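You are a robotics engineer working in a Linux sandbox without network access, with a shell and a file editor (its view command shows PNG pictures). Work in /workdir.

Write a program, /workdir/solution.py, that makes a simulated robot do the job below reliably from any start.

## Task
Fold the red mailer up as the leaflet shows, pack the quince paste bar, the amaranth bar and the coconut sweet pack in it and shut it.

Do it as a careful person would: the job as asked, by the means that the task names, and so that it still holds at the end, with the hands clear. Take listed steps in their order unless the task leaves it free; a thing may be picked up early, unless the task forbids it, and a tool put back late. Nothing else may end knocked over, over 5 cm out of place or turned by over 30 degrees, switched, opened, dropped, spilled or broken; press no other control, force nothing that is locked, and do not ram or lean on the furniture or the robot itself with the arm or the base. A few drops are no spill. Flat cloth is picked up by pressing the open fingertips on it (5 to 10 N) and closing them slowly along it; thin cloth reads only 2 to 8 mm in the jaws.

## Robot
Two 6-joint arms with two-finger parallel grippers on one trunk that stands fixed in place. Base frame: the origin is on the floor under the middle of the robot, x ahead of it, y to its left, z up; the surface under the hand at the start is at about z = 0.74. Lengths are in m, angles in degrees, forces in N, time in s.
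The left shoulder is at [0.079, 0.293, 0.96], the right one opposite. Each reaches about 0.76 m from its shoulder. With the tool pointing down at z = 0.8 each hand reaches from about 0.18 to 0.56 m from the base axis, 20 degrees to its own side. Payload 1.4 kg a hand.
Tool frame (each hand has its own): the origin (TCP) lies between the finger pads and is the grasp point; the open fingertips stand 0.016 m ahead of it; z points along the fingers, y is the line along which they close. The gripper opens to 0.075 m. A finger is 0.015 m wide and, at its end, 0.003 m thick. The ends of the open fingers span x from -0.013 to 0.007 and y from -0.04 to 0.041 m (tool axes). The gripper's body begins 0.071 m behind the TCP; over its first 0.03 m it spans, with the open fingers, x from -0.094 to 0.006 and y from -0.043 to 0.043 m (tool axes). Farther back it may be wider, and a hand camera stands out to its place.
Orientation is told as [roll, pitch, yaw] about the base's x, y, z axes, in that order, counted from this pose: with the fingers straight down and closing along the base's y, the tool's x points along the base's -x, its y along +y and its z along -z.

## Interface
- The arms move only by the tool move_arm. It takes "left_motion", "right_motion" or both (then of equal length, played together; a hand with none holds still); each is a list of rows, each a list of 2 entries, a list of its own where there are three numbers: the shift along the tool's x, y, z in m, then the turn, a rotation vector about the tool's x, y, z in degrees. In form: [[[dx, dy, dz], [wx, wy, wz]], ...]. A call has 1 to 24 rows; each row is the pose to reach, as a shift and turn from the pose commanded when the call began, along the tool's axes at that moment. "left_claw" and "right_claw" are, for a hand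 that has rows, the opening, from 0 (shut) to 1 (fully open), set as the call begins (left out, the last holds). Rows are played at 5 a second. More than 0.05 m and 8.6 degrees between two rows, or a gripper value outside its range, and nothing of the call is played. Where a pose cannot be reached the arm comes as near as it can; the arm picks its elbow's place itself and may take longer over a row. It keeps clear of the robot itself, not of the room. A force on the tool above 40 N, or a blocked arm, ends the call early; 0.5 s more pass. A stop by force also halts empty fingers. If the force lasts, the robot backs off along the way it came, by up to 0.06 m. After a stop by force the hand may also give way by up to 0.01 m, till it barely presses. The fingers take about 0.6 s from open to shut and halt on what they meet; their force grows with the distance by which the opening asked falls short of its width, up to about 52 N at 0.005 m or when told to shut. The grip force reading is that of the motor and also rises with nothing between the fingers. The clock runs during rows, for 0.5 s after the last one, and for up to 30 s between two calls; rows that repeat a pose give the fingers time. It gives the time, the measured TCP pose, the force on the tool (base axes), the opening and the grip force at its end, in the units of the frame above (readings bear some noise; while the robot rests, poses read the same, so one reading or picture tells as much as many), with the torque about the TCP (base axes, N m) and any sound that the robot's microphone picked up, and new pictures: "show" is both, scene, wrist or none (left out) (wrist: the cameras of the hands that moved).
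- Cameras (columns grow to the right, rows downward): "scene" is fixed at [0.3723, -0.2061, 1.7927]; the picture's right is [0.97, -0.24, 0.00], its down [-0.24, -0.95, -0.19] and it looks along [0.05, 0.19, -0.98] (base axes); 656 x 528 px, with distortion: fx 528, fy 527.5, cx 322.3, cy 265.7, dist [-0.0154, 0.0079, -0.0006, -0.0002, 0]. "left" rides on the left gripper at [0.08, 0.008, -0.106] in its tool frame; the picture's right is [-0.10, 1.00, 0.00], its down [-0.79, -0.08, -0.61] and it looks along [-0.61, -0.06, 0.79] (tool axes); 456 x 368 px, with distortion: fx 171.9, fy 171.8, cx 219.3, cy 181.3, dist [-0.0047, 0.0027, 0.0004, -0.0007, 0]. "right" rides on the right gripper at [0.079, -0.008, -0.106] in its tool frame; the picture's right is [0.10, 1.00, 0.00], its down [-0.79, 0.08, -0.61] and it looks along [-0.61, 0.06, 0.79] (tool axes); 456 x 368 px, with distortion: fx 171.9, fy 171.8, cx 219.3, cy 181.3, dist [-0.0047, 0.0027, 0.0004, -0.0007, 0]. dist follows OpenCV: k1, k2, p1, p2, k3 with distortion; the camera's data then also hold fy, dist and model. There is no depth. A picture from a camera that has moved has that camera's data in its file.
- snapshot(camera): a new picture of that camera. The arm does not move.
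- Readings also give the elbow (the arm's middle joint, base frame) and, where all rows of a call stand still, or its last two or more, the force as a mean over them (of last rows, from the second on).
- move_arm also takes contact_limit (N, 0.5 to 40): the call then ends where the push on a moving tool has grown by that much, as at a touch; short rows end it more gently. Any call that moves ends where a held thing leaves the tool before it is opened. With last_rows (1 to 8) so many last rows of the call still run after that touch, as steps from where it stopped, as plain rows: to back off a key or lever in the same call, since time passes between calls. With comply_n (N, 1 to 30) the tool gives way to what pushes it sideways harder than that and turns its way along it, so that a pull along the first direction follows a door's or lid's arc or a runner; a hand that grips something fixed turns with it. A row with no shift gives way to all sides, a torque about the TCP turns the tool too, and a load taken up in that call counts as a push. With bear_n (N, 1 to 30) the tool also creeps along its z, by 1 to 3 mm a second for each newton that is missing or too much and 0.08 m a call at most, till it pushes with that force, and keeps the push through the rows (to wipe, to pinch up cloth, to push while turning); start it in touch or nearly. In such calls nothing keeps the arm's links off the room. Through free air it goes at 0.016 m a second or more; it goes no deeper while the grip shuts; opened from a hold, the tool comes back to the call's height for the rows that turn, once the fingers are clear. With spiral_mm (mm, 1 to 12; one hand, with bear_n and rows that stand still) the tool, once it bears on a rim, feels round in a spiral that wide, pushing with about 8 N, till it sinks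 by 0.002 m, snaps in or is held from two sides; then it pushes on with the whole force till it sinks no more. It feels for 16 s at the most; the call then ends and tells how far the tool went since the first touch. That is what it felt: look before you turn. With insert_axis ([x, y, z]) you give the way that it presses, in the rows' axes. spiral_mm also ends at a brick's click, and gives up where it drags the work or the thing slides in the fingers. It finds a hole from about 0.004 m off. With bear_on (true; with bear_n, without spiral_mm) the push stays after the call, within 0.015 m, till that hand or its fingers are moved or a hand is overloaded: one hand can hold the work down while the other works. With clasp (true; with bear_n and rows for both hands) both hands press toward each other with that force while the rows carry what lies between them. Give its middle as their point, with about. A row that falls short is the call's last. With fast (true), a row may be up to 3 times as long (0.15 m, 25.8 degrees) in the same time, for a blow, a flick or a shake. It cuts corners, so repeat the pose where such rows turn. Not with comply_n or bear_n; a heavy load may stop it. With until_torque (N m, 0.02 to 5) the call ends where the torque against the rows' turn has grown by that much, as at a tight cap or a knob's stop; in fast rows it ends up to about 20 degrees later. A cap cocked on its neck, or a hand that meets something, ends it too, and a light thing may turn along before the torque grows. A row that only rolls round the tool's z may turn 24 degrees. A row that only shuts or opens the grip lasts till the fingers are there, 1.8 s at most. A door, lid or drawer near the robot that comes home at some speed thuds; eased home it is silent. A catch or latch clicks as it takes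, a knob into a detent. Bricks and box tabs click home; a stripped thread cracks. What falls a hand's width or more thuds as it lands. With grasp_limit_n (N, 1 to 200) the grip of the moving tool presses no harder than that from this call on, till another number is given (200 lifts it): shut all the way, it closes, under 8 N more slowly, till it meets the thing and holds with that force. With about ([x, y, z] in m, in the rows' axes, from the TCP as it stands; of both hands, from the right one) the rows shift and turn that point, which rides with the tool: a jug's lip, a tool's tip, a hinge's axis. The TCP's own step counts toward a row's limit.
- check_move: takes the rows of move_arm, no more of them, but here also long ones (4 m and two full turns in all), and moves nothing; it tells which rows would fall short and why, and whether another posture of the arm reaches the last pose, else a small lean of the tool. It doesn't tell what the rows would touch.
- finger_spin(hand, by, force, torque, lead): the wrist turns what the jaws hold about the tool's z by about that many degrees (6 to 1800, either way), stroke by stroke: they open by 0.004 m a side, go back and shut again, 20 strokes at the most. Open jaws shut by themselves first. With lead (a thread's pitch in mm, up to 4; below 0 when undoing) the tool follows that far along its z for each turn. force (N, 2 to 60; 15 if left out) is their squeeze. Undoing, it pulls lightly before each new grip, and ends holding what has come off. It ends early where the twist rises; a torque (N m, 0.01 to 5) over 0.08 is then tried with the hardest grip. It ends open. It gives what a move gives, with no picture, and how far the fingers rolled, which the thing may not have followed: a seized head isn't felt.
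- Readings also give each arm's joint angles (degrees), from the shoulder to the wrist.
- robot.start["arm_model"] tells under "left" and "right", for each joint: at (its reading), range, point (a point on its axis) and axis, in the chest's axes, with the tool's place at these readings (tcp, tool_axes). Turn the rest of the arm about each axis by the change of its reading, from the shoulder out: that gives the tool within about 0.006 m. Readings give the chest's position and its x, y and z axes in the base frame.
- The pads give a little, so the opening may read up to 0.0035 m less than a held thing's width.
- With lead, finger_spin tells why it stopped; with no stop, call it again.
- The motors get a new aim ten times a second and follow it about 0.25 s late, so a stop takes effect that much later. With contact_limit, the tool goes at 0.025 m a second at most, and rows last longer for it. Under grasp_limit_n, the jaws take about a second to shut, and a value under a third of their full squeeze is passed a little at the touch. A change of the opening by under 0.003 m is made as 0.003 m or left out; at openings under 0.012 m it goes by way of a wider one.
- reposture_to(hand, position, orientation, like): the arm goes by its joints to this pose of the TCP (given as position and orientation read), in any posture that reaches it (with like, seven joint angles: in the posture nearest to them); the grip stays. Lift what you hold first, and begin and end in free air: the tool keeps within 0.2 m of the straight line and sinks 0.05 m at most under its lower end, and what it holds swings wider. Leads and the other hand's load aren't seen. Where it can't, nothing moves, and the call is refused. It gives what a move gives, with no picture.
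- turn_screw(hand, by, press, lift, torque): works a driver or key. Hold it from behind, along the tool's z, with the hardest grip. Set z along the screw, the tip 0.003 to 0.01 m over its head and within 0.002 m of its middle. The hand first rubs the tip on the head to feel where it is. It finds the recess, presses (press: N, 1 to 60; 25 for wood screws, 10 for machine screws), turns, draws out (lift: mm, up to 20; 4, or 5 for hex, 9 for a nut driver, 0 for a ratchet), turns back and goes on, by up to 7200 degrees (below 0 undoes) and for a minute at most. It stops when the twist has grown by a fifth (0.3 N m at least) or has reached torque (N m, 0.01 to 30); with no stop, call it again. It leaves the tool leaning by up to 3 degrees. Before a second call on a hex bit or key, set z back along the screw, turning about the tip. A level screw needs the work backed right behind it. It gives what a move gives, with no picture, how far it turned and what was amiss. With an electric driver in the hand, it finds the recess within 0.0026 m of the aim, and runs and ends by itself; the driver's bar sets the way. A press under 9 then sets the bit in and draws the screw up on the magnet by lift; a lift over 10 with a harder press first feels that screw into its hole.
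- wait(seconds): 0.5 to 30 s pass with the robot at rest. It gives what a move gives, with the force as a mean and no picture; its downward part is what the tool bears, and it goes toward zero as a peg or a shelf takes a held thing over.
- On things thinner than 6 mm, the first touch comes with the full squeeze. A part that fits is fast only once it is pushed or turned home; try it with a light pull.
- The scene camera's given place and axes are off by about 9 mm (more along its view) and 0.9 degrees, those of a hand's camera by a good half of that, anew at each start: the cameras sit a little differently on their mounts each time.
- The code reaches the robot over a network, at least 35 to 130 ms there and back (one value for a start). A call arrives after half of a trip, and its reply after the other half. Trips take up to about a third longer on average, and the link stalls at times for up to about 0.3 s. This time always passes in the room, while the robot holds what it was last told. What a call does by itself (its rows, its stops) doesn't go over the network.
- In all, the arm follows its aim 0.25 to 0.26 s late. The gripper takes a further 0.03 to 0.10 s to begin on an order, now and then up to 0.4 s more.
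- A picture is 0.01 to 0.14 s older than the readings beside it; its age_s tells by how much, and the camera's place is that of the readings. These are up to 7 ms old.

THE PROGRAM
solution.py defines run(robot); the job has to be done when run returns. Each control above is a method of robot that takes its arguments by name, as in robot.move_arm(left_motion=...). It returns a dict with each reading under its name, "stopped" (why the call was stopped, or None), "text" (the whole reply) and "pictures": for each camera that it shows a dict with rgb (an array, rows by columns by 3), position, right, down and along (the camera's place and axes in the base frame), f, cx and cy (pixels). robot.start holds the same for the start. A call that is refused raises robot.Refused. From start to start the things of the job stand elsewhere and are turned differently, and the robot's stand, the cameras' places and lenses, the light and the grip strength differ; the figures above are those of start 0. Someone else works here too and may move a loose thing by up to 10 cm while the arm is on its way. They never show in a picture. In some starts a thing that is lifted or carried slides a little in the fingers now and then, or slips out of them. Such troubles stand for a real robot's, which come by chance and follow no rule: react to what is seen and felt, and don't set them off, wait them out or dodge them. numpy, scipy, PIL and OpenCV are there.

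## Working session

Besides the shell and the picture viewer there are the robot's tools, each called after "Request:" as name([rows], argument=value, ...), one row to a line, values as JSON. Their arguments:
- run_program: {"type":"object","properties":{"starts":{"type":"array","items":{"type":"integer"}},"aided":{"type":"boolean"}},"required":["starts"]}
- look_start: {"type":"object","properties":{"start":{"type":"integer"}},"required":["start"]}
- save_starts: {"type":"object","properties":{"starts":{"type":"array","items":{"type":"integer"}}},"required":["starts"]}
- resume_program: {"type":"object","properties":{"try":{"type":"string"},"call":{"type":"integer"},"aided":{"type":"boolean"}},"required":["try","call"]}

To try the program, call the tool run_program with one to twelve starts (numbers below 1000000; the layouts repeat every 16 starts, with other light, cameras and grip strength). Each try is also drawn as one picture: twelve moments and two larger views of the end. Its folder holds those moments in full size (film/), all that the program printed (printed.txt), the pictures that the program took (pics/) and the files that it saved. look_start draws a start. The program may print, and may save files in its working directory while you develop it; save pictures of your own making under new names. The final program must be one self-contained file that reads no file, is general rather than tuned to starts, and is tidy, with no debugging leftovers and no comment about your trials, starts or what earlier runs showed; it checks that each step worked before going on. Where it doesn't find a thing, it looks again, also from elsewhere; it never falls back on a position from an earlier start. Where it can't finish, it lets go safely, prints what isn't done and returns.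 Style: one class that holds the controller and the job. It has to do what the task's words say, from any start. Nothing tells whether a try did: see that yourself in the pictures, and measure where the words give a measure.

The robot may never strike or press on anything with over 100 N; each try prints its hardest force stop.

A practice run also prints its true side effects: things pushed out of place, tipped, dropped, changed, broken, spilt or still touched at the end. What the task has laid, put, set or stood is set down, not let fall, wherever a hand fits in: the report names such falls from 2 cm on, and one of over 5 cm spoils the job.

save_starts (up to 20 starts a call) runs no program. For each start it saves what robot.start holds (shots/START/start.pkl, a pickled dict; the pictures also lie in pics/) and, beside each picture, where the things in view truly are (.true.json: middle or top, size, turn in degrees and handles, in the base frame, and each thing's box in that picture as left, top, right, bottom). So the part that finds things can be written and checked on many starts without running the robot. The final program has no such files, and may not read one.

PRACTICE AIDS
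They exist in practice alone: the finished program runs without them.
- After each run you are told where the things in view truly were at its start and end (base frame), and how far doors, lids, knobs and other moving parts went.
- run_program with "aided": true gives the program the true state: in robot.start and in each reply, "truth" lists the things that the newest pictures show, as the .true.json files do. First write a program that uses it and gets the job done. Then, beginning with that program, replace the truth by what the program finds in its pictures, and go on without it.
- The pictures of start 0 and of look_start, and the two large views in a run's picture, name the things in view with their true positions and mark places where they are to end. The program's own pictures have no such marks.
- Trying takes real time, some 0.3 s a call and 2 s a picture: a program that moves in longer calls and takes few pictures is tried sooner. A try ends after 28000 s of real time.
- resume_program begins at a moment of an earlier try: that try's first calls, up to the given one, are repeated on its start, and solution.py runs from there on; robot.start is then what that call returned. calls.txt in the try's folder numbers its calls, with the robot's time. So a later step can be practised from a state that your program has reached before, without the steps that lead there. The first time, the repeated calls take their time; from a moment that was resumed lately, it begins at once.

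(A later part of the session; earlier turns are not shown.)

```bash
cd /workdir; sed -n 240,320p dev/job.py
```

```text
        self.go(hand, at(99, 22, 0, 33), at(99, 11, 0, 33), claw=33, step=8);self.show(hand,'down')
        self.clicks = 0
        for _ in range(4):
            if self.opening(hand) > 11:
                self.go(hand, at(100, 11, 0, 26), claw=26, hold=1)
                self.go(hand, at(99, 12, 0, 9), at(99, 15, 0, 9), claw=0, grasp_limit_n=200, hold=3);self.show(hand,'shut')
            if self.clicks < 2 and self.opening(hand) <= 11:
                self.go(hand, at(104, 20, 0, 20), at(104, 32, 0, 20), claw=20, hold=1)
                self.go(hand, at(99, 32, 0, 9), claw=0, grasp_limit_n=16, hold=3)
                self.go(hand, at(99, 17, 0, 9), step=4);self.show(hand,'drag')
            if self.clicks >= 2:
                break
        self.go(hand, at(110, 28, 0, 30), at(110, 100, 0, 30), claw=30, grasp_limit_n=200)

    def fold_side(self, hand):
        self.crease_side(hand, OTHER[hand])
        self.roll_side(hand)
        if self.clicks >= 2:
            folded = {f'{hand} {name}': angle for name, angle in SIDE_FOLDED.items()} | {'front': 89, 'back': 89}
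            self.bend.update(folded)
            self.locked.update(folded)
        self.let_go(OTHER[hand])

    def fold_wing(self, hand, other):
        lid, hinge = rot('x', self.bend['back'] + self.bend['lid'] - 90), self.on('lid', 0, 116.9)

        def at(u, ahead, opening=48, up=60, hand=hand, tilt=66):
            return finger(hinge + lid @ [SIDE[hand] * u, -ahead, up], lid @ self.inward(hand, tilt), lid @ [0, -1, 0], opening)

        def holder(back, opening):
            return at(46 + .82 * back, opening / 2, opening, 88 + .57 * back, other, 55)
        self.reach({other: holder(110, 48), hand: at(175, -26)}, {h: 48 for h in HANDS})
        self.both({other: [holder(0, 48)], hand: [at(118, -26)]})
        self.go(other, holder(0, 0), claw=0, hold=3);self.show(other,'hold')
        self.go(hand, *[at(*p) for p in ((118, 20), (116, 43), (107, 49), (96, 46), (84, 38), (71, 27), (59, 15))], step=20);self.show(hand,'swept')
        self.go(hand, at(60, 6, 9), claw=0, hold=3);self.show(hand,'flat')
        self.go(hand, at(60, 36, 75), at(70, 62, 75), at(175, 62, 75), claw=75, grasp_limit_n=200)
        self.go(other, holder(0, 48), holder(0, 48), holder(110, 48), claw=48)

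    def settle(self, hand, pose, within=2., most=28.):
        """Brings a loaded hand to a pose in the box's frame, aiming beyond it by as much as the hand gives."""
        for _ in range(3):
            miss = pose[0] - self.local(*self.where(hand))[0]
            if np.linalg.norm(miss) < within:
                break
            beyond = self.local(*self.aim(hand))[0] + miss - pose[0]
            self.go(hand, (pose[0] + unit(beyond) * min(most, np.linalg.norm(beyond)), pose[1]), step=8)

    def outside(self, panel, u, v, lid, tuck, off=4.5):
        """A point just off the outer face of the lid or its tuck flap; `lid` counts from upright."""
        R, t = panel_frames(dict(self.bend, lid=lid + 90 - self.bend['back'], tuck=tuck), (np.eye(3), np.zeros(3)))[panel]
        return R @ [u, v, -off] + t

    def lower_lid(self, hand):
        s, lean, rest = SIDE[hand], self.bend['back'] + self.bend['lid'] - 90, self.bend['tuck']

        def at(lid, tuck, above=0):
            return self.outside('tuck', s * 10, 250, lid, tuck) + above * UP, self.inward(hand, 38)
        self.reach({hand: (at(lean, rest, 50)[0] + (s * 130, 0, 0), at(0, 0)[1])}, {hand: 0})
        self.go(hand, at(lean, rest, 50), at(lean, rest, 4));self.show(hand,'on')
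        for a in (15, 40, 55, 68):
            self.go(hand, *[at(b, rest + 10, -6) for b in (a - 10, a)], step=15);self.show(hand,str(a))
        self.dwell(1)
        self.go(hand, at(50, rest), at(30, rest, 5), at(30, rest, 40), step=20)

    def shut(self, hand, other):
        s, lean, rest = SIDE[hand], self.bend['back'] + self.bend['lid'] - 90, self.bend['tuck']
        stop, slant = rot('x', -20) @ self.inward(other, 35), tool(90 - 90 * s, 36, 90 + 12 * s)

        def on_tuck(lid, tuck, give=(0, 0), v=267):
            return finger(self.outside('tuck', s * 5, v, lid, tuck, 1.5) + (0, *give), slant, [0, -1, 0], 40)
        self.reach({other: ([-s * 170, 85, 80], stop), hand: (on_tuck(lean, rest, (0, 30))[0] + (s * 140, 0, 0), slant)}, {hand: 40, other: 0})
        self.go(hand, on_tuck(lean, rest, (0, 30)), on_tuck(lean, rest), on_tuck(54, rest + 8, (0, -2)), step=20);self.show(hand,'down')
        self.go(other, ([-s * 12, 80, 40], stop), ([-s * 10, 66, 6], stop), ([-s * 12, 66, -9], stop), step=25);self.show(other,'stop')
        self.go(hand, on_tuck(54, 70, (2, 2)), on_tuck(54, 90, (6, 5)), step=10);self.show(hand,'90')
        self.go(hand, on_tuck(55, 110, (10, 8)), step=10);self.show(hand,'110')
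        self.settle(hand, on_tuck(55, 110));self.show(hand,'settled');self.show(other)
        give = (self.local(*self.aim(hand))[0] - on_tuck(55, 110)[0])[1:]
        self.go(hand, on_tuck(62, 110, give - (0, 3)), on_tuck(69, 108, give - (0, 6)), step=8, hold=1);self.show(hand,'in')
        self.go(hand, on_tuck(67, 108, (-20, 12)), on_tuck(67, 108, (-40, 60)), step=25);self.show(hand,'off')
        self.go(other, ([-s * 12, 74, 10], stop), ([-s * 20, 90, 45], stop), ([-s * 170, 90, 90], stop), step=40)
```

```bash
cd /workdir; cat dev/control.py dev/eyes.py
```

```text
from sight import *


class Core:
    def __init__(self, robot):
        self.robot, self.troubles = robot, (RuntimeError, robot.Refused)
        self.offset = {h: np.zeros(6) for h in HANDS}
        self.stand = {h: np.zeros(3) for h in HANDS}
        self.rig, self.rig_weight, self.touches = np.zeros(36), np.diag(1 / RIG_SLACK), []
        self.gains = dict.fromkeys(CAMERAS, np.ones(3))
        self.box, self.bend = placed(0, 0, 0), dict.fromkeys(NAMES[1:], 0.)
        self.edge, self.station, self.facing, self.bare, self.sweets = 0., 400., -90., None, {}
        self.clicks, self.locked, self.views, self.packed = 0, set(), [], {}
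        self.note(robot.start)
        self.sent = {h: self.reading(h) for h in HANDS}

    def note(self, reply):
        if 'left_position' in reply:
            self.state = reply
        self.clicks += sum(line.count('click') for line in reply['text'].splitlines() if line.startswith('heard'))
        return reply

    def reading(self, hand):
        R = Rotation.from_euler('xyz', self.state[hand + '_orientation'], degrees=True).as_matrix() @ DOWN
        return np.array(self.state[hand + '_position']) * 1000 - TABLE * UP + R @ TIP, R

    def opening(self, hand):
        return self.state[hand + '_opening'] * 1000

    def force(self, hand):
        return np.array(self.state.get(hand + '_mean force', self.state[hand + '_ft_force']))

    def resync(self):
        """Pressing and stops shift the commanded pose. At rest in free air the readings tell where it lies."""
        for hand in HANDS:
            (p, R), (q, S) = self.reading(hand), self.sent[hand]
            if np.linalg.norm(p - q) > 2.5 or np.linalg.norm(unspin(R.T @ S)) > .8:
                self.sent[hand] = p, R

    def corrected(self, hand, pose):
        p, R = forward(hand, inverse(hand, *pose)[0] + self.offset[hand])
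        return p + self.stand[hand], R

    def where(self, hand):
        return self.corrected(hand, self.reading(hand))

    def aim(self, hand):
        return self.corrected(hand, self.sent[hand])

    def world(self, p, R):
        return self.box[0] @ p + self.box[1], self.box[0] @ R

    def local(self, p, R):
        return self.box[0].T @ (p - self.box[1]), self.box[0].T @ R

    def joints(self, hand, pose):
        """Joint readings that bring the hand to a true pose, and the room they leave."""
        q, room = inverse(hand, pose[0] - self.stand[hand], pose[1])
        q = q - self.offset[hand]
        stretch = min(room, 0) if (q + self.offset[hand] > LOW).all() and (q + self.offset[hand] < HIGH).all() else 0
        return q, min((q - LOW).min(), (HIGH - q).min(), q[2] - 26) + stretch

    def solve(self, hand, pose):
        """Joint readings for a pose, with the fingers leaning away from the shoulder where the reach calls for it."""
        p, R = pose
        axis = np.cross(R[:, 2], heading(bearing(hand, p - 180 * R[:, 2])[0]))
        for lean in range(26):
            q, room = self.joints(hand, (p, spin(lean * axis) @ R))
            if room > 1.5:
                return q
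        raise RuntimeError(f'the {hand} hand cannot reach {p.round()}')

    def ease(self, rows, stride):
        """Puts in further rows wherever a hand would step farther than a row may."""
        last, eased = {h: inverse(h, *self.sent[h])[0] for h in rows}, {h: [] for h in rows}
        for row in zip(*rows.values()):
            steps = [(forward(h, last[h]), forward(h, q)) for h, q in zip(rows, row)]
            size = max(max(np.linalg.norm(a[0] - b[0]) / 47.5, np.linalg.norm(unspin(a[1].T @ b[1])) / 8.4) for a, b in steps) / stride
            parts = 1 if size <= 1 else math.ceil(size * 1.25)
            for h, q in zip(rows, row):
                eased[h] += [last[h] + (q - last[h]) * (k + 1) / parts for k in range(parts)]
                last[h] = q
        return eased

    def play(self, rows, claws=None, again=3, **options):
        """Plays rows of joint readings, a list for each moving hand. Tells whether all of them ran."""
        rows = self.ease(rows, 2.9 if options.get('fast') else 1.)
        count = max(map(len, rows.values()))
        for first in range(0, count, 24):
            args, ends = dict(options), {}
            for hand, qs in rows.items():
                p0, R0 = self.sent[hand]
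                poses = [forward(hand, q) for q in qs[first:first + 24]]
                args[hand + '_motion'] = [[(R0.T @ (p - R @ TIP - p0 + R0 @ TIP) / 1000).tolist(), unspin(R0.T @ R).tolist()]
                                          for p, R in poses]
                ends[hand] = poses[-1]
                if claws and claws.get(hand) is not None:
                    args[hand + '_claw'] = min(1., claws[hand] / 75)
            reply = self.note(self.robot.move_arm(**args))
            if reply['stopped'] or 'out of reach' in reply['text']:
                waiting = {hand: [inverse(hand, *self.sent[hand])[0]] * count for hand in HANDS}
                self.sent.update({hand: self.reading(hand) for hand in (HANDS if reply['stopped'] else rows)})
                let_slip = re.search(r'row (\d+)[^\n]*left the tool', reply['text'])
                return bool(let_slip and again) and self.play(
                    {hand: qs[min(count, first + int(let_slip[1])) - 1:] for hand, qs in (waiting | rows).items()}, claws, again - 1, **options)
            self.sent.update(ends)
        return True

    def move(self, paths, step=30., turn=7.5, hold=0, claws=None, **options):
        """Takes each hand along straight lines through its poses (table frame), the hands keeping step."""
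        legs = max(map(len, paths.values()))
        paths = {h: [self.aim(h)] + (list(P) + list(P[-1:]) * legs)[:legs] for h, P in paths.items()}
        rows = {h: [] for h in paths}
        for i in range(legs):
            turns = {h: unspin(P[i + 1][1] @ P[i][1].T) for h, P in paths.items()}
            n = max(1, math.ceil(max(max(np.linalg.norm(P[i + 1][0] - P[i][0]) / step, np.linalg.norm(turns[h]) / turn)
                                     for h, P in paths.items()) - 1e-3))
            for h, P in paths.items():
                for k in np.arange(1, n + 1) / n:
                    rows[h].append(self.solve(h, (P[i][0] + k * (P[i + 1][0] - P[i][0]), spin(k * turns[h]) @ P[i][1])))
        return self.play({h: qs + qs[-1:] * hold for h, qs in rows.items()}, claws, **options)

    def both(self, paths, **options):
        """Moves hands together through poses given in the box's frame."""
        paths = {h: [self.world(np.array(p, float), R) for p, R in P] for h, P in paths.items()}
        if not self.move(paths, **options):
            self.insist({h: P[-1] for h, P in paths.items()})

    def insist(self, goals):
        for hand, (p, _) in goals.items():
            if np.linalg.norm(self.where(hand)[0] - p) > 25:
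                raise RuntimeError(f'the {hand} hand was stopped on its way')

    def go(self, hand, *poses, claw=None, **options):
        self.both({hand: poses}, claws={hand: claw}, **options)

    def grip(self, hand, width, limit=200, hold=2):
        return self.move({hand: [self.aim(hand)]}, hold=hold, claws={hand: width}, grasp_limit_n=limit)

    def shift(self, hand, by, **options):
        p, R = self.aim(hand)
        return self.move({hand: [(p + by, R)]}, **options)

    def swing(self, goals, claws=None, hold=0):
        """Takes hands to poses (table frame) by their joints, through free air."""
        ends = {h: (inverse(h, *self.sent[h])[0], self.solve(h, pose)) for h, pose in goals.items()}
        for n in range(1, 80):
            rows = {h: [a + (b - a) * k / n for k in range(n + 1)] for h, (a, b) in ends.items()}
            poses = [[forward(h, q) for q in qs] for h, qs in rows.items()]
            if all(np.linalg.norm(a[0] - b[0]) < 70 and np.linalg.norm(unspin(a[1].T @ b[1])) < 15
                   for P in poses for a, b in zip(P, P[1:])):
                break
        if not self.play({h: qs[1:] + qs[-1:] * hold for h, qs in rows.items()}, claws, fast=True, grasp_limit_n=200):
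            self.insist(goals)

    def reach(self, goals, claws):
        self.swing({h: self.world(np.array(p, float), R) for h, (p, R) in goals.items()}, claws)

    def dwell(self, seconds):
        self.note(self.robot.wait(seconds=seconds))
from control import *

CENTROID = np.array([0, 55., 0])
MIDDLE = np.array([400., 0, 0])
TOUR = (((270, -360, 190), 70), ((240, -130, 300), 70), ((250, -220, 190), -40), ((500, -200, 200), -10))


class Eyes(Core):
    def view(self, camera):
        view = make_view(self.note(self.robot.snapshot(camera=camera))['pictures'][camera], self.gains[camera])
        view.update(camera=camera, joints=camera in HANDS and inverse(camera, *self.reading(camera))[0])
        view['R'], view['t'] = camera_pose(self.rig, view)
        self.gains[camera] = view['gain']
        return view

    def peer(self, eye, target, twist=0., cameras=CAMERAS):
        """Opens the hands, takes the right one's camera to `eye` and the left one's opposite, and gives the pictures."""
        poses = {h: glance(np.multiply(eye, (1, SIDE[h], 1)), target[h] if isinstance(target, dict) else target, twist * SIDE[h])
                 for h in HANDS}
        self.swing(poses, dict.fromkeys(HANDS, 75), hold=2)
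        self.resync()
        return [self.view(camera) for camera in cameras]

    def rest(self, cameras=CAMERAS):
        return self.peer((235, -365, 245), MIDDLE + 50 * UP, cameras=cameras)

    def peer_aside(self, x=430):
        return self.peer((260, -330, 290), {h: (x, -SIDE[h] * 400, 0) for h in HANDS})

    def adjust(self, views=()):
        """Fits the errors of the arms and the cameras, and the flat blank's pose, to pictures of it and to touches.
        Tells whether most of the pictures agree."""
        def misfit(x):
            Rb, tb = placed(*x[36:])
            out = [self.rig_weight @ (x[:36] - self.rig), (x[36:] - figures(self.box)) / 100]
            for view, R, t, weight in seen:
                Rc, tc = camera_pose(x[:36], view)
                out.append(weight @ np.r_[Rb @ t + tb - tc, unspin(Rb @ R @ Rc.T)])
            for hand, q, opening, height in self.touches:
                p, R = true_pose(x, hand, q)
                out.append([p[2] - np.abs(R[2, :2]) @ (6.5, 3 + opening / 2) - height])
            return np.concatenate(out)
        x = np.r_[self.rig, figures(self.box)]
        for reaches in ((16, 12, 9, 6, 4, 3, 2.5), (6, 4, 3, 2.5, 2.5)):
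            box, seen = placed(*x[36:]), []
            for view in views:
                view['R'], view['t'] = camera_pose(x[:36], view)
                if reaches[0] > 6:
                    aim_view(view, outlines(self.bend, box))
                fit = fit_model([view], self.bend, box, [0] * 6, {}, [[25, 25, 25, 5, 5, 5]], reaches)
                if fit['found'][:, 1].sum() > 30 and fit['found'][:, 1].mean() > .6:
                    spread = fit['spread'][6:, 6:] * .2 + np.diag([.3] * 3 + [.01] * 3) * (view['camera'] != 'scene')
                    seen.append((view, box[0].T @ view['R'], box[0].T @ (view['t'] - box[1]), np.linalg.inv(np.linalg.cholesky(spread))))
            result = least_squares(misfit, x, loss='soft_l1', f_scale=1.5, x_scale=np.r_[RIG_SLACK, 5, 5, 1], ftol=1e-4, max_nfev=25)
            x = result.x
        errors = np.linalg.norm(result.fun[39:39 + 6 * len(seen)].reshape(-1, 6), axis=1);self.dbg=(errors,result.fun[39+6*len(seen):])
        agreed = (errors < 8).sum() >= .7 * len(views)
        if agreed:
            self.rig, self.box, self.touches = x[:36], placed(*x[36:]), []
            self.rig_weight = np.linalg.inv(np.linalg.cholesky(np.linalg.inv(result.jac.T @ result.jac)[:36, :36]))
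            for hand in HANDS:
                self.offset[hand], self.stand[hand] = arm_errors(self.rig, hand)[:2]
        for view in views:
            view['R'], view['t'] = camera_pose(self.rig, view)
        return agreed

    def touched(self, hand, height):
        """Notes that a fingertip now rests on something this high."""
        self.touches.append((hand, inverse(hand, *self.reading(hand))[0], self.opening(hand), height))

    def centroid(self):
        return self.box[0] @ CENTROID + self.box[1]

    def calibrate(self):
        """Finds the flat blank and looks at it from all round, to learn where the hands and cameras truly are."""
        for _ in range(3):
            views = self.rest()
            self.box = placed(*find_blank(views)[0])
            for eye, twist in TOUR:
                views += self.peer(eye, (self.centroid() + MIDDLE) / 2, twist, HANDS)
            if self.adjust(views):
                return views
        raise RuntimeError('the flat mailer was not found')

    def spot(self, views, name, near=None):
        """Notes where the pictures show a sweet on the table, near a place if one is given. Tells whether they do."""
        area = (CELL_X > self.edge) & (CELL_X < self.edge + 470)
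        if near is not None:
            area &= np.hypot(CELL_X - near[0], CELL_Y - near[1]) < 130
        self.sweets[name] = find_sweet(views, name, area)
        return self.sweets[name] is not None

    def seek(self, name):
        """Looks round the table for a sweet."""
        for look in (self.peer_aside, self.rest, lambda: self.peer((400, -200, 260), MIDDLE + (150, 0, 0)), lambda: self.peer_aside(300)):
            if self.spot(look(), name):
                return
        raise RuntimeError(f'the {name} was not found')

    def boxed(self, name):
        """Where the last pictures show a sweet in the box, as (u, v, its turn from lying along v), or None."""
        x, y, yaw = figures(self.box)
        found = find_sweet([through_opening(view, self.bend, self.box) for view in self.views], name,
                           np.hypot(CELL_X - x, CELL_Y - y) < 85, boxed=True)
        return None if found is None else (*self.local(found * (1, 1, 0), np.eye(3))[0][:2], wrap(2 * (found[2] - yaw - 90)) / 2)

    def look(self, **expected):
        """Finds the box's pose and the angles of its creases, of which those named may have been turned as given."""
        for peer in (self.rest, lambda: self.peer((300, -330, 330), MIDDLE + 60 * UP)):
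            self.views = self.peer((330, -305, 110), self.box[1] + 60 * UP, cameras=HANDS) if expected.get('lid', 0) > 60 else []
            self.views += peer()
            if self.judge(self.views, expected):
                return
        raise RuntimeError('the mailer was not recognised')

    def judge(self, views, expected):
        """Fits the model to pictures from several first guesses and keeps the best fit. Tells whether it is a good one."""
        expected = {name: angle for name, angle in expected.items() if name not in self.locked}
        slacks = {name: 10 if name in expected else 4 for name, angle in self.bend.items()
                  if (abs(angle) > 3 or name in expected) and name not in self.locked}
        free = [name for name in expected if not any(part in name for part in ('top', 'inner'))]
        hoped = dict(self.bend, **expected)

        def fitted(angles, box):
            fit = fit_model([dict(view) for view in views], angles, box, [10, 10, 0, 0, 0, 4], slacks, [[.7] * 3 + [.15] * 3] * len(views))
            return dict(fit, score=silhouette(views, fit['angles'], fit['box']) + 4 * (fit['found'][:, 1] - .5).sum())
        fits = [fitted(hoped, self.box)] + [fitted(*rough_fit(views, angles, self.box, free)) for angles in (hoped, self.bend)]
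        best = max(fits, key=lambda fit: fit['score']);self.fits=fits
        if best['found'][:, 1].mean() < .7:
            x, y, yaw = figures(self.box)
            places = [placed(x + dx, y + dy, yaw + turn) for dx in range(-120, 121, 30) for dy in range(-120, 121, 30) for turn in (-30, 0, 30)]
            for angles in (hoped, self.bend):
                fits.append(fitted(*rough_fit(views, angles, max(places, key=lambda box: silhouette(views, angles, box)), free)))
            best = max(fits, key=lambda fit: fit['score'])
        self.fit=best
        if best['found'][:, 1].mean() < .55:
            return False
        self.bend, self.box = best['angles'], best['box']
        return True
```

```bash
cd /workdir; cat dev/aid.py dev/build.py dev/core.py
```

```text
"""dev helper: logging against the truth, checkpoints"""
from job import *
import geo,pickle,os,glob,time
from bot2 import SHORT
from bot3 import PIV
np.set_printoptions(precision=1,suppress=True,linewidth=200)
LONGN={'F':'front','B':'back','L':'lid','T':'tuck'}
for h in HANDS:
    for k,n in (('fe','front ear'),('be','back ear'),('o','outer'),('t','top'),('i','inner'),('w','wing')): LONGN[h[0]+k]=h+' '+n
SHORTN={v:k for k,v in LONGN.items()}
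def longA(A): return {LONGN[k]:a for k,a in A.items()}
def draw(view,frames,sc=2,reach=3):
    im=cv2.resize(np.clip(view['image']*1.3,0,255).astype(np.uint8)[...,::-1],None,fx=sc,fy=sc,interpolation=cv2.INTER_CUBIC)
    P,panel,n,off,sky=match_edges(view,frames,reach)
    for a,o,k in zip(project(view,P),off,sky): cv2.circle(im,tuple(np.clip((a+.5)*sc-.5,-9e3,9e3).round().astype(int)),1,((0,255,0) if k else (255,255,0)) if abs(o)<1.5 else (255,0,255),-1)
    return im
def stream(fn):
    with open(fn,'rb') as f:
        while f.peek(1): yield pickle.load(f)
KEEP=('offset','stand','rig','rig_weight','touches','gains','box','bend','edge','station','bare','sweets','sent','truth','gauge','facing','locked','packed')
class Dev(Job):
    facing=-90.;truth=None;locked=set();views=();gauge=np.zeros(3);loud=();keys=None;cheat=False;frames=None
    def __init__(s,robot):
        s.n=int(os.getcwd().split('start')[-1]);s.base=0
        if robot.start['t']>0:
            s.packed={};s.robot=robot;s.troubles=(RuntimeError,robot.Refused);s.clicks=0;s.note(robot.start);now=np.r_[s.state['left_position'],s.state['right_position']];best=(9e9,)
            for fn in sorted(glob.glob(f'/workdir/runs/*start{s.n}/ckpt.pkl')):
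                for t,x,c,d in stream(fn):
                    e=np.abs(x-now).max()*1000+abs(s.state['t']-t)
                    if e<=best[0]: best=(e,c,d)
            new=s.truth;vars(s).update(best[2]);s.truth.update(new);s.calls=s.moved=best[1];print('resumed',round(best[0],1),best[1])
        else: Job.__init__(s,robot)
    def mark(s,tag):
        with open('ckpt.pkl','ab') as f: pickle.dump((s.state['t'],np.r_[s.state['left_position'],s.state['right_position']],s.moved,{k:getattr(s,k) for k in KEEP if hasattr(s,k)}),f)
        print(f"== {tag} @{s.moved} t={s.state['t']:.0f}")
    def note(s,r):
        if s.truth is None: s.truth={};s.calls=-1;s.ims=[];s.now={};s.pend=[]
        s.calls+=1
        new={t['name'].replace('red mailer ',''):t for t in r.get('truth') or []};s.truth.update(new)
        s.now=new if 'left_position' in r else {**s.now,**new}
        if 'left_position' in r: s.moved=s.calls
        for l in r['text'].split('\n'):
            if not l.startswith(('left_','right_','chest','t:','taken','left joints','right joints','stops so','pictures')) and l.strip() and 'rows ran' not in l: print('   >#',s.calls,l[:130])
        for c,p in (r.get('pictures') or {}).items(): s.raw=p
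        return super().note(r)
    def play(s,rows,*a,**k):
        want={h:qs[-1] for h,qs in rows.items()};ok=super().play(rows,*a,**k)
        import traceback;st=[f for f in traceback.extract_stack() if f.filename.endswith(('job.py','eyes.py'))]
        l=f"  {s.calls} {st[-1].name if st else ''}:{st[-1].lineno if st else ''} "+' '.join(f"{h[0]} e{(s.box[0].T@(s.reading(h)[0]-forward(h,q)[0])).round().astype(int)} dq{(inverse(h,*s.reading(h))[0]-q).round(1)} F{(s.box[0].T@s.force(h)).round().astype(int)}" for h,q in want.items())
        with open('moves.txt','a') as f: f.write(l+'\n')
        if 'moves' in (() if s.loud is True else s.loud): print(l)
        return ok
    def resync(s):
        o=dict(s.sent);super().resync()
        for h in HANDS:
            if o[h] is not s.sent[h]: open('moves.txt','a').write(f"resync {h} {(s.sent[h][0]-o[h][0]).round(1)}\n")
    def view(s,camera):
        v=super().view(camera)
        with open('views.pkl','ab') as f: pickle.dump(dict(id=s.calls,cam=camera,pic=s.raw,joints=v['joints'],gain=s.gains[camera],rig=s.rig,A=longA(s.A()),box=s.true_box(),sweets={n:s.truth.get(n) for n in SWEETS}),f)
        v['id']=s.calls;return v
    def A(s): return {k:0. for k in SHORT.values()}|{SHORT[n]:t['now'] for n,t in s.truth.items() if n in SHORT}
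    def true_box(s):
        A=s.A();T=geo.frames(A);X=[];Y=[]
        for n,t in s.now.items():
            if SHORT.get(n) in PIV:
                k=SHORT[n];R,tt=T[geo.PAN[k][0]];X.append(R@[*PIV[k],1.5]+tt);Y.append(t['pivot'])
            elif n=='red mailer': X.append([0,0,1.5]);Y.append(t['centre'])
        if len(X)<4: return s.box
        X=np.array(X);Y=np.array(Y)*1000-[0,0,739.7]
        U,_,V=np.linalg.svd((Y-Y.mean(0)).T@(X-X.mean(0)));R=U@np.diag([1,1,np.linalg.det(U@V)])@V
        return R,Y.mean(0)-R@X.mean(0)
    def adjust(s,views=()):
        t0=time.process_time();ok=super().adjust(views);d=np.array(figures(s.box))-figures(s.true_box());d[2]=wrap(d[2])
        if ok: s.gauge=d
        print('adjust',ok,len(s.dbg[0]),'/',len(views),'worst',np.sort(s.dbg[0])[-2:],'touch',s.dbg[1],'gauge',d,'%.0fs'%(time.process_time()-t0));return ok
    def box_error(s):
        d=np.array(figures(s.box))-figures(s.true_box())-s.gauge;d[2]=wrap(d[2]);return d
    def compare(s,what):
        if not s.truth: return
        if what=='flat': print('flat',np.array(figures(s.box)).round(),'err',s.box_error().round());return
        t=s.truth.get(what);e=s.sweets.get(what)
        if t is None or e is None: print(what[:3],e,'truth',t and t['centre']);return
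        d=np.array(e)-[*(np.array(t['centre'][:2])*1000),t['yaw']+90]-s.gauge;d[2]=wrap(2*d[2])/2
        if np.abs(d).max()>5 or 'sweets' in s.loud: print(what[:3],np.round(e),'err',d.round())
    def judge(s,views,expected):
        with open('looks.pkl','ab') as f: pickle.dump(dict(ids=[v['id'] for v in views],bend=s.bend,box=s.box,expected=expected,gauge=s.gauge,locked=set(s.locked)),f)
        t0=time.process_time();ok=super().judge(views,expected);fit=s.fit
        if not s.truth: print('look',' '.join(f"{SHORTN[k]}={s.bend[k]:.0f}" for k in expected),np.array(figures(s.box)).round());return ok
        A=longA(s.A());d=s.box_error()
        print('look',' '.join(f"{SHORTN[k]}={a:.0f}"+(f"({s.bend[k]:.0f})" if abs(s.bend[k]-a)>2.5 else '') for k,a in A.items() if k in expected or abs(s.bend[k]-a)>6),
              np.array(figures(s.true_box())).round(),'err',d.round(),'%.2f %.0fs'%(fit['found'][:,1].mean(),time.process_time()-t0))
        if s.cheat and (np.abs(d).max()>5 or any(abs(s.bend[k]-a)>12 for k,a in A.items() if k not in s.locked)): print('CHEAT');s.bend=A;s.box=placed(*(figures(s.true_box())+s.gauge));ok=True
        return ok
    def achieve(s,what,done,*a,**k):
        if not done(): s.mark(what)
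        return super().achieve(what,done,*a,**k)
    def steps(s,first='prepare',last='close'):
        L=['prepare','make_walls','make_ears','make_sides','fill','make_lid','close']
        try:
            for n in L[L.index(first):L.index(last)+1]: getattr(s,n)()
        except RuntimeError as e: print('FAILED',e)
        s.mark('end')
    def angles(s,keys=None):
        o=' '.join(f"{k}={a:.0f}" for k,a in sorted(s.A().items()) if (k in keys if keys else abs(a)>0.9))
        R,t=s.true_box();t,R=s.local(t+[*s.gauge[:2],0],rot('z',s.gauge[2])@R);w=unspin(R)
        return o+f" |{t[0]:.0f},{t[1]:.0f},{t[2]:.0f} r{w[0]:.0f},{w[1]:.0f},{w[2]:.0f}"
    def show(s,h,tag=''):
        p,R=s.local(*s.where(h));a=s.local(*s.aim(h))[0];F=s.box[0].T@s.force(h)
        l=f"#{s.calls} {tag} {h[0]}({p[0]:.0f},{p[1]:.0f},{p[2]:.0f}) e({p[0]-a[0]:.0f},{p[1]-a[1]:.0f},{p[2]-a[2]:.0f}) F({F[0]:.0f},{F[1]:.0f},{F[2]:.0f}) o{s.opening(h):.0f} {s.angles(s.keys)}"
        with open('show.txt','a') as f: f.write(l+'\n')
        if s.loud is True or tag in s.loud: print(l)
        if s.frames is not None: s.frame(txt=tag,**s.frames)
    def frame(s,txt='',**k):
        hs=[(h,*s.local(*s.where(h)),s.opening(h)) for h in HANDS];t,R=s.local(*s.true_box()[::-1])
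        s.ims.append(geo.view(s.A(),hs,box=(R,t),txt=txt,**k));geo.sheet(s.ims,'views.png',4)
    def inside(s):
        o=''
        if not s.truth: return o
        for n in SWEETS:
            t=s.truth[n];R,tt=s.true_box();p=R.T@(np.array(t['centre'])*1000-TABLE*UP-tt);o+=f"{n[:3]} {p[0]:.0f},{p[1]:.0f},{p[2]:.0f} y{wrap(2*(t['yaw']-figures((R,tt))[2]))/2:.0f} t{t['tilt']} | "
        return o

def quiet(robot,first=None,last='close',**k):
    import contextlib,collections,traceback,sys
    with open('log.txt','w',buffering=1) as f,contextlib.redirect_stdout(f):
        try:
            b=Dev(robot);vars(b).update(k)
            if first: b.steps(first,last)
            else: b.work();b.mark('end')
        except Exception: traceback.print_exc(file=f)
    L=open('log.txt').read().split('\n');C=collections.Counter(l[3:].split(' @')[0] for l in L if l.startswith('=='))
    print('retries',{k:n for k,n in C.items() if n>1})
    for l in L:
        if l.startswith(('While','Stopped','FAILED','The mailer','Traceback','   >#')) and 'click' not in l or 'Error' in l: print(l[:125])
    if b.truth: print(b.angles(('L','T','lw','rw','li','ri')),b.inside())
"""makes the one-file, one-class program from the dev modules"""
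import re,sys,ast
def src(n): return open(f'/workdir/dev/{n}.py').read()
def clean(s):
    out=[]
    for l in s.split('\n'):
        if re.match(r'\s*(self\.(show|compare)\(|self\.fit=best)',l) or re.match(r'from (core|sight|control|eyes) import',l): continue
        l=re.sub(r';(self\.(show|compare|dbg|fits)|print\().*$','',l)
        out.append(l)
    return '\n'.join(out)
head,body=[],[]
for n in ('core','sight','control','eyes','job'):
    s=clean(src(n));m=re.search(r'^class \w+(\(\w+\))?:\n',s,re.M)
    head.append(s[:m.start()] if m else s)
    if m: body.append(s[m.end():].rstrip('\n'))
text='\n\n\n'.join(h.strip('\n') for h in head if h.strip())
imports=re.findall(r'^(?:import|from) .*$',text,re.M);text=re.sub(r'^(?:import|from) .*\n','',text,flags=re.M)
std=[i for i in imports if i.split()[1] in('contextlib','itertools','math','re')]
text=('"""Folds a mailer from its flat blank, packs three sweets in it and shuts it.\n\nLengths are in mm and angles in degrees. Heights count from the table top. A hand\'s pose is the place of its\nfingertips\' middle and the tool\'s axes.\n"""\n'
 +'\n'.join(std)+'\n\n'+'\n'.join(sorted((i for i in imports if i not in std),key=lambda i:(i[0]=='f',i)))+'\n\n'+text.strip('\n')
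 +'\n\n\nclass MailerPacker:\n    """Steers both arms, keeps track of the mailer and the sweets, and does the job."""\n\n'+'\n\n'.join(body)+'\n\n\ndef run(robot):\n    MailerPacker(robot).work()\n')
text=re.sub(r'\n{4,}','\n\n\n',text)
ast.parse(text)
for k,l in enumerate(text.split('\n'),1):
    if ';' in re.sub(r'""".*|\'.*\'|".*"','',l) and not l.strip().endswith('"""') or len(l)>150: print('check',k,l[:170])
open(sys.argv[1] if len(sys.argv)>1 else '/workdir/solution.py','w').write(text);print(text.count('\n'),'lines')
import contextlib
import itertools
import math
import re
import numpy as np
import cv2
from scipy.spatial.transform import Rotation

HANDS = ('left', 'right')
CAMERAS = ('scene', *HANDS)
SIDE = {'left': -1, 'right': 1}
TABLE = 740.
DOWN = np.diag([-1., 1., -1.])
MIRROR = np.diag([1., -1., 1.])
LOW = np.array([-148., -88, 2, -88, 2, -118])
HIGH = np.array([173., 118, 175, 88, 178, 118])
TIP = np.array([0, 0, 13.])
UP = np.array([0, 0, 1.])


def rot(axis, deg):
    c, s = math.cos(math.radians(deg)), math.sin(math.radians(deg))
    return np.array({'x': [[1, 0, 0], [0, c, -s], [0, s, c]], 'y': [[c, 0, s], [0, 1, 0], [-s, 0, c]],
                     'z': [[c, -s, 0], [s, c, 0], [0, 0, 1]]}[axis])


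def spin(vector):
    return cv2.Rodrigues(np.radians(np.array(vector, float)))[0]


def unspin(R):
    return np.degrees(cv2.Rodrigues(np.array(R))[0].ravel())


def wrap(deg):
    return (deg + 180) % 360 - 180


def heading(deg):
    return rot('z', deg)[:, 0]


def tool(yaw, tilt=0., toward=0.):
    """Tool axes: camera side facing `yaw`, then the fingers swung from straight down by `tilt` toward `toward`."""
    return rot('z', toward) @ rot('y', -tilt) @ rot('z', yaw + 180 - toward) @ DOWN


def forward(hand, q):
    """Place of the fingertips' middle (z from the table) and the tool's axes."""
    turn = rot('z', q[0])
    pitch = turn @ rot('y', q[1] + q[2] + q[3] - 180)
    R = pitch @ rot('x', 90 - q[4]) @ rot('z', -q[5]) @ DOWN
    p = ([60, -300, 960 - TABLE] + turn @ ([20, 0, 0] + rot('y', q[1]) @ [0, 0, 264] + rot('y', q[1] + q[2] - 90) @ [245, 0, 60])
         + pitch @ [0, 0, -74] + R @ [44, 0, 179.3])
    return (MIRROR @ p, MIRROR @ R @ MIRROR) if hand == 'left' else (p, R)


def inverse(hand, p, R):
    """Joint angles for a pose, and the room left to the nearest limit (degrees; below 0: out of reach)."""
    if hand == 'left':
        p, R = MIRROR @ p, MIRROR @ R @ MIRROR
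    w = p - R @ [44, 0, 179.3] - [60, -300, 960 - TABLE]
    q1 = math.degrees(math.atan2(w[1], w[0]))
    M = rot('z', -q1) @ R @ DOWN
    pitch = math.atan2(M[0, 2], M[2, 2])
    r, z = math.hypot(w[0], w[1]) - 20 + 74 * math.sin(pitch), w[2] + 74 * math.cos(pitch)
    upper, fore, span = 264, math.hypot(245, 60), math.hypot(r, z)
    bend = math.acos(min(1, max(-1, (span ** 2 - upper ** 2 - fore ** 2) / (2 * upper * fore))))
    q2 = math.degrees(math.atan2(r, z) - math.atan2(fore * math.sin(bend), upper + fore * math.cos(bend)))
    q3 = math.degrees(bend + math.atan2(60, 245))
    q = np.array([q1, q2, q3, math.degrees(pitch) + 180 - q2 - q3, 90 + math.degrees(math.asin(min(1, max(-1, M[1, 2])))),
                  -math.degrees(math.atan2(M[1, 0], M[1, 1]))])
    return q, min((q - LOW).min(), (HIGH - q).min(), (upper + fore - 6 - span) / 2)


def bearing(hand, p):
    """Direction and distance from the hand's shoulder to a point."""
    x, y = p[0] - 60, p[1] + 300 * SIDE[hand]
    return math.degrees(math.atan2(y, x)), math.hypot(x, y)


def trunk_gap(p, R):
    """How far the hand's camera, body and wrist stay from the plate that carries the shoulders."""
    bulk = p + np.array([(80, 0, -122), (-60, 0, -115), (-44, 0, -180), (-44, 0, -220)]) @ R.T
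    return (np.linalg.norm(bulk - np.clip(bulk, (-300, -400, 120), (150, 400, 190)), axis=1) - (22, 50, 35, 35)).min()


def finger(p, R, side, opening):
    """Pose of the hand whose finger on `side` has its tip's inner edge at p."""
    return np.array(p, float) - R[:, 1] * np.sign(R[:, 1] @ side) * opening / 2, R
```

```bash
cd /workdir; ls runs | tail -12; tail -40 runs/083_start8/show.txt | cut -c1-200; cat runs/083_start8/printed.txt | tail -30 | cut -c1-200
```

```text
074_start5
074_start6
074_start8
075_start5
076_start5
077_start5
078_start4
079_start4
080_start8
081_start8
082_start8
083_start8
#253 gripped l(-445,128,10) e(0,3,3) F(0,-1,1) o44 L=-7 |0,-0,-0 r0,-0,-0
#255 down l(51,5,19) e(-1,1,6) F(-4,-4,7) o44 L=-7 |0,-0,-0 r0,-0,-0
#265 on r(50,-5,13) e(-1,-0,0) F(0,-1,2) o46 L=-7 |1,0,-0 r0,-0,0
#268 slid r(18,-1,14) e(-2,-1,1) F(-0,-1,0) o52 L=-7 |5,2,-0 r0,-0,0
#277 on r(63,3,28) e(0,0,0) F(-0,-1,1) o0 L=-8 |3,-0,-0 r-0,-0,-0
#278 slid r(47,4,28) e(9,2,4) F(3,-2,4) o0 L=-8 |3,-0,-0 r-0,-0,-0
#288 gripped l(-392,29,8) e(0,0,1) F(-0,-0,0) o44 L=-8 |0,-1,-0 r0,-0,-0
#290 down l(-53,4,16) e(-1,-0,3) F(-0,-1,4) o44 L=-8 |0,-0,-0 r0,-0,-0
#307 on l(-63,1,27) e(0,0,0) F(-1,1,0) o0 L=-8 |-3,-0,-0 r-0,-0,-0
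#308 slid l(-47,3,26) e(-9,1,3) F(-4,-2,5) o0 L=-8 |-3,-0,-0 r-0,-0,-0
#318 gripped r(380,-62,5) e(-1,-3,-2) F(-0,0,0) o44 L=-8 |-0,-0,-0 r0,-0,0
#320 down r(-1,2,12) e(-2,-2,-1) F(0,-1,1) o44 L=-8 |-0,-0,-0 r-0,-0,0
#329 hold l(-45,70,150) e(1,-3,4) F(0,0,2) o2 L=-8 |1,-4,0 r-0,-0,-0
#330 swept r(62,74,110) e(3,-3,-8) F(2,-6,-0) o48 L=-8 |-4,-7,1 r0,0,-1
#331 flat r(60,65,113) e(-0,-1,-6) F(2,-3,0) o6 L=-7 |-2,-1,1 r0,-0,-1
#340 hold r(48,71,145) e(2,1,-2) F(-0,3,2) o2 L=-7 |-0,-2,1 r-0,0,0
#341 swept l(-62,74,112) e(-3,-2,-6) F(-1,-5,1) o48 L=-8 |2,-3,-0 r0,-0,0
#342 flat l(-63,65,114) e(-3,-0,-6) F(-1,4,0) o5 L=-7 |1,1,0 r0,0,0
#351 pinch r(53,68,190) e(1,1,-2) F(-0,0,1) o2 L=-5 |0,-1,-0 r0,-0,-0
#352 top r(52,54,176) e(-0,1,10) F(1,-0,5) o2 L=-7 |1,-3,0 r-0,0,1
#353 back r(52,57,185) e(0,-0,-1) F(1,-1,0) o2 L=-5 |-0,-2,1 r-0,-0,0
#361 pinched r(42,-58,35) e(2,1,-3) F(-0,-0,-0) o3 L=-5 |-0,-1,-0 r0,0,-0
#362 turned r(42,-59,35) e(2,0,-3) F(0,1,-0) o3 L=-5 |3,1,-0 r0,-0,-2
#369 on r(11,62,193) e(1,1,-2) F(-1,1,1) o0 L=-4 |1,0,-0 r0,-0,-0
#370 15 r(9,19,174) e(-1,4,-1) F(0,4,1) o0 L=20 |1,0,-0 r-0,-0,-0
#371 40 r(8,-4,159) e(-2,28,14) F(10,-0,22) o0 L=29 |1,0,0 r-0,-0,-0
#372 55 r(-11,-33,137) e(-21,20,19) F(-0,-3,5) o0 L=28 |-15,2,0 r-0,-0,0
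#373 68 r(11,-65,90) e(1,-0,-1) F(-0,1,3) o0 L=3 |-15,2,0 r-0,-0,0
#381 on r(11,36,190) e(1,-1,-3) F(0,-0,1) o0 L=6 |1,0,0 r-0,-0,-0
#382 15 r(10,19,174) e(-0,4,-1) F(-1,4,3) o0 L=20 |1,0,-0 r0,0,-0
#383 40 r(8,-3,160) e(-2,30,16) F(10,1,22) o0 L=29 |0,-0,0 r0,-0,-0
#384 55 r(-12,-5,151) e(-22,47,34) F(10,0,31) o0 L=29 |-21,1,0 r0,-0,0
#394 on r(10,49,198) e(-0,-2,4) F(-2,5,2) o0 L=1 |-0,1,-0 r0,-0,-0
#395 15 r(9,17,178) e(-1,3,4) F(-1,4,1) o0 L=18 |-0,1,-0 r-0,0,-0
#396 40 r(5,-10,161) e(-5,23,18) F(8,2,16) o0 L=29 |-2,-2,0 r-0,-0,-0
#397 55 r(8,-51,121) e(-2,2,4) F(0,0,2) o0 L=4 |-3,12,0 r-0,-0,-1
#398 68 r(8,-64,94) e(-2,0,4) F(1,-0,3) o0 L=4 |-3,12,0 r-0,-0,-1
bad [-68.   1.  -3.] qui 56,9,13 y-1 t0 | ama -67,3,12 y-1 t0 | coc 379,-55,8 y-59 t0 | 
   ># 307 stopped in row 5 (left hand): the force on the tool changed by as much as was asked; the commanded pose now lies on the row's line
#307 on l(-63,1,27) e(0,0,0) F(-1,1,0) o0 L=-8 |-3,-0,-0 r-0,-0,-0
#308 slid l(-47,3,26) e(-9,1,3) F(-4,-2,5) o0 L=-8 |-3,-0,-0 r-0,-0,-0
look  [389.  -9. -90.] err [ 0. -0. -0.] 0.89 0s
[-55.   7.  -2.] qui 56,9,13 y-1 t0 | ama -54,8,12 y-1 t0 | coc 382,-55,9 y-59 t0 | 
== pack @310 t=497
look  [389.  -9. -90.] err [0. 0. 0.] 0.89 0s
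[1. 2. 5.] qui 56,9,13 y-1 t0 | ama -55,8,12 y-1 t0 | coc -0,4,12 y0 t0 | 
== filled @323 t=522
== fold the right wing @323 t=522
look rw=91 [389.  -8. -91.] err [ 1. -1.  0.] 0.90 0s
== fold the left wing @334 t=538
look lw=90 [391. -10. -90.] err [1. 0. 0.] 0.90 0s
== fold the tuck flap @345 t=553
look T=41 [389. -10. -90.] err [ 1. -0.  0.] 0.87 0s
== set the box straight @355 t=568
look  [374.  -4. -79.] err [-0.  1.  0.] 0.87 0s
== lower the lid @364 t=581
#369 on r(11,62,193) e(1,1,-2) F(-1,1,1) o0 L=-4 |1,0,-0 r0,-0,-0
look L=3(7) rt=95(80) ri=85(100) [373.  12. -79.] err [-0.  1.  0.] 0.88 0s
#381 on r(11,36,190) e(1,-1,-3) F(0,-0,1) o0 L=6 |1,0,0 r-0,-0,-0
   ># 385 stopped in row 2 (right hand): the force on the tool passed its limit at 47 N (the readings are from after the stop); the commande
While trying to lower the lid: the right hand was stopped on its way.
look L=0 rt=94(80) ri=86(100) [395.  13. -81.] err [-1. -0.  0.] 0.85 0s
#394 on r(10,49,198) e(-0,-2,4) F(-2,5,2) o0 L=1 |-0,1,-0 r0,-0,-0
look L=4(8) rt=95(80) ri=85(100) [406.  18. -82.] err [-1.  0.  0.] 0.86 0s
FAILED could not lower the lid
== end @401 t=628
L=4 T=46 li=97 lw=90 ri=85 rw=72 |0,1,0 r-0,-0,-0 qui 58,-14,12 y0 t0 | ama -46,-12,12 y-1 t0 | coc 3,-13,12 y0 t0 | 
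```

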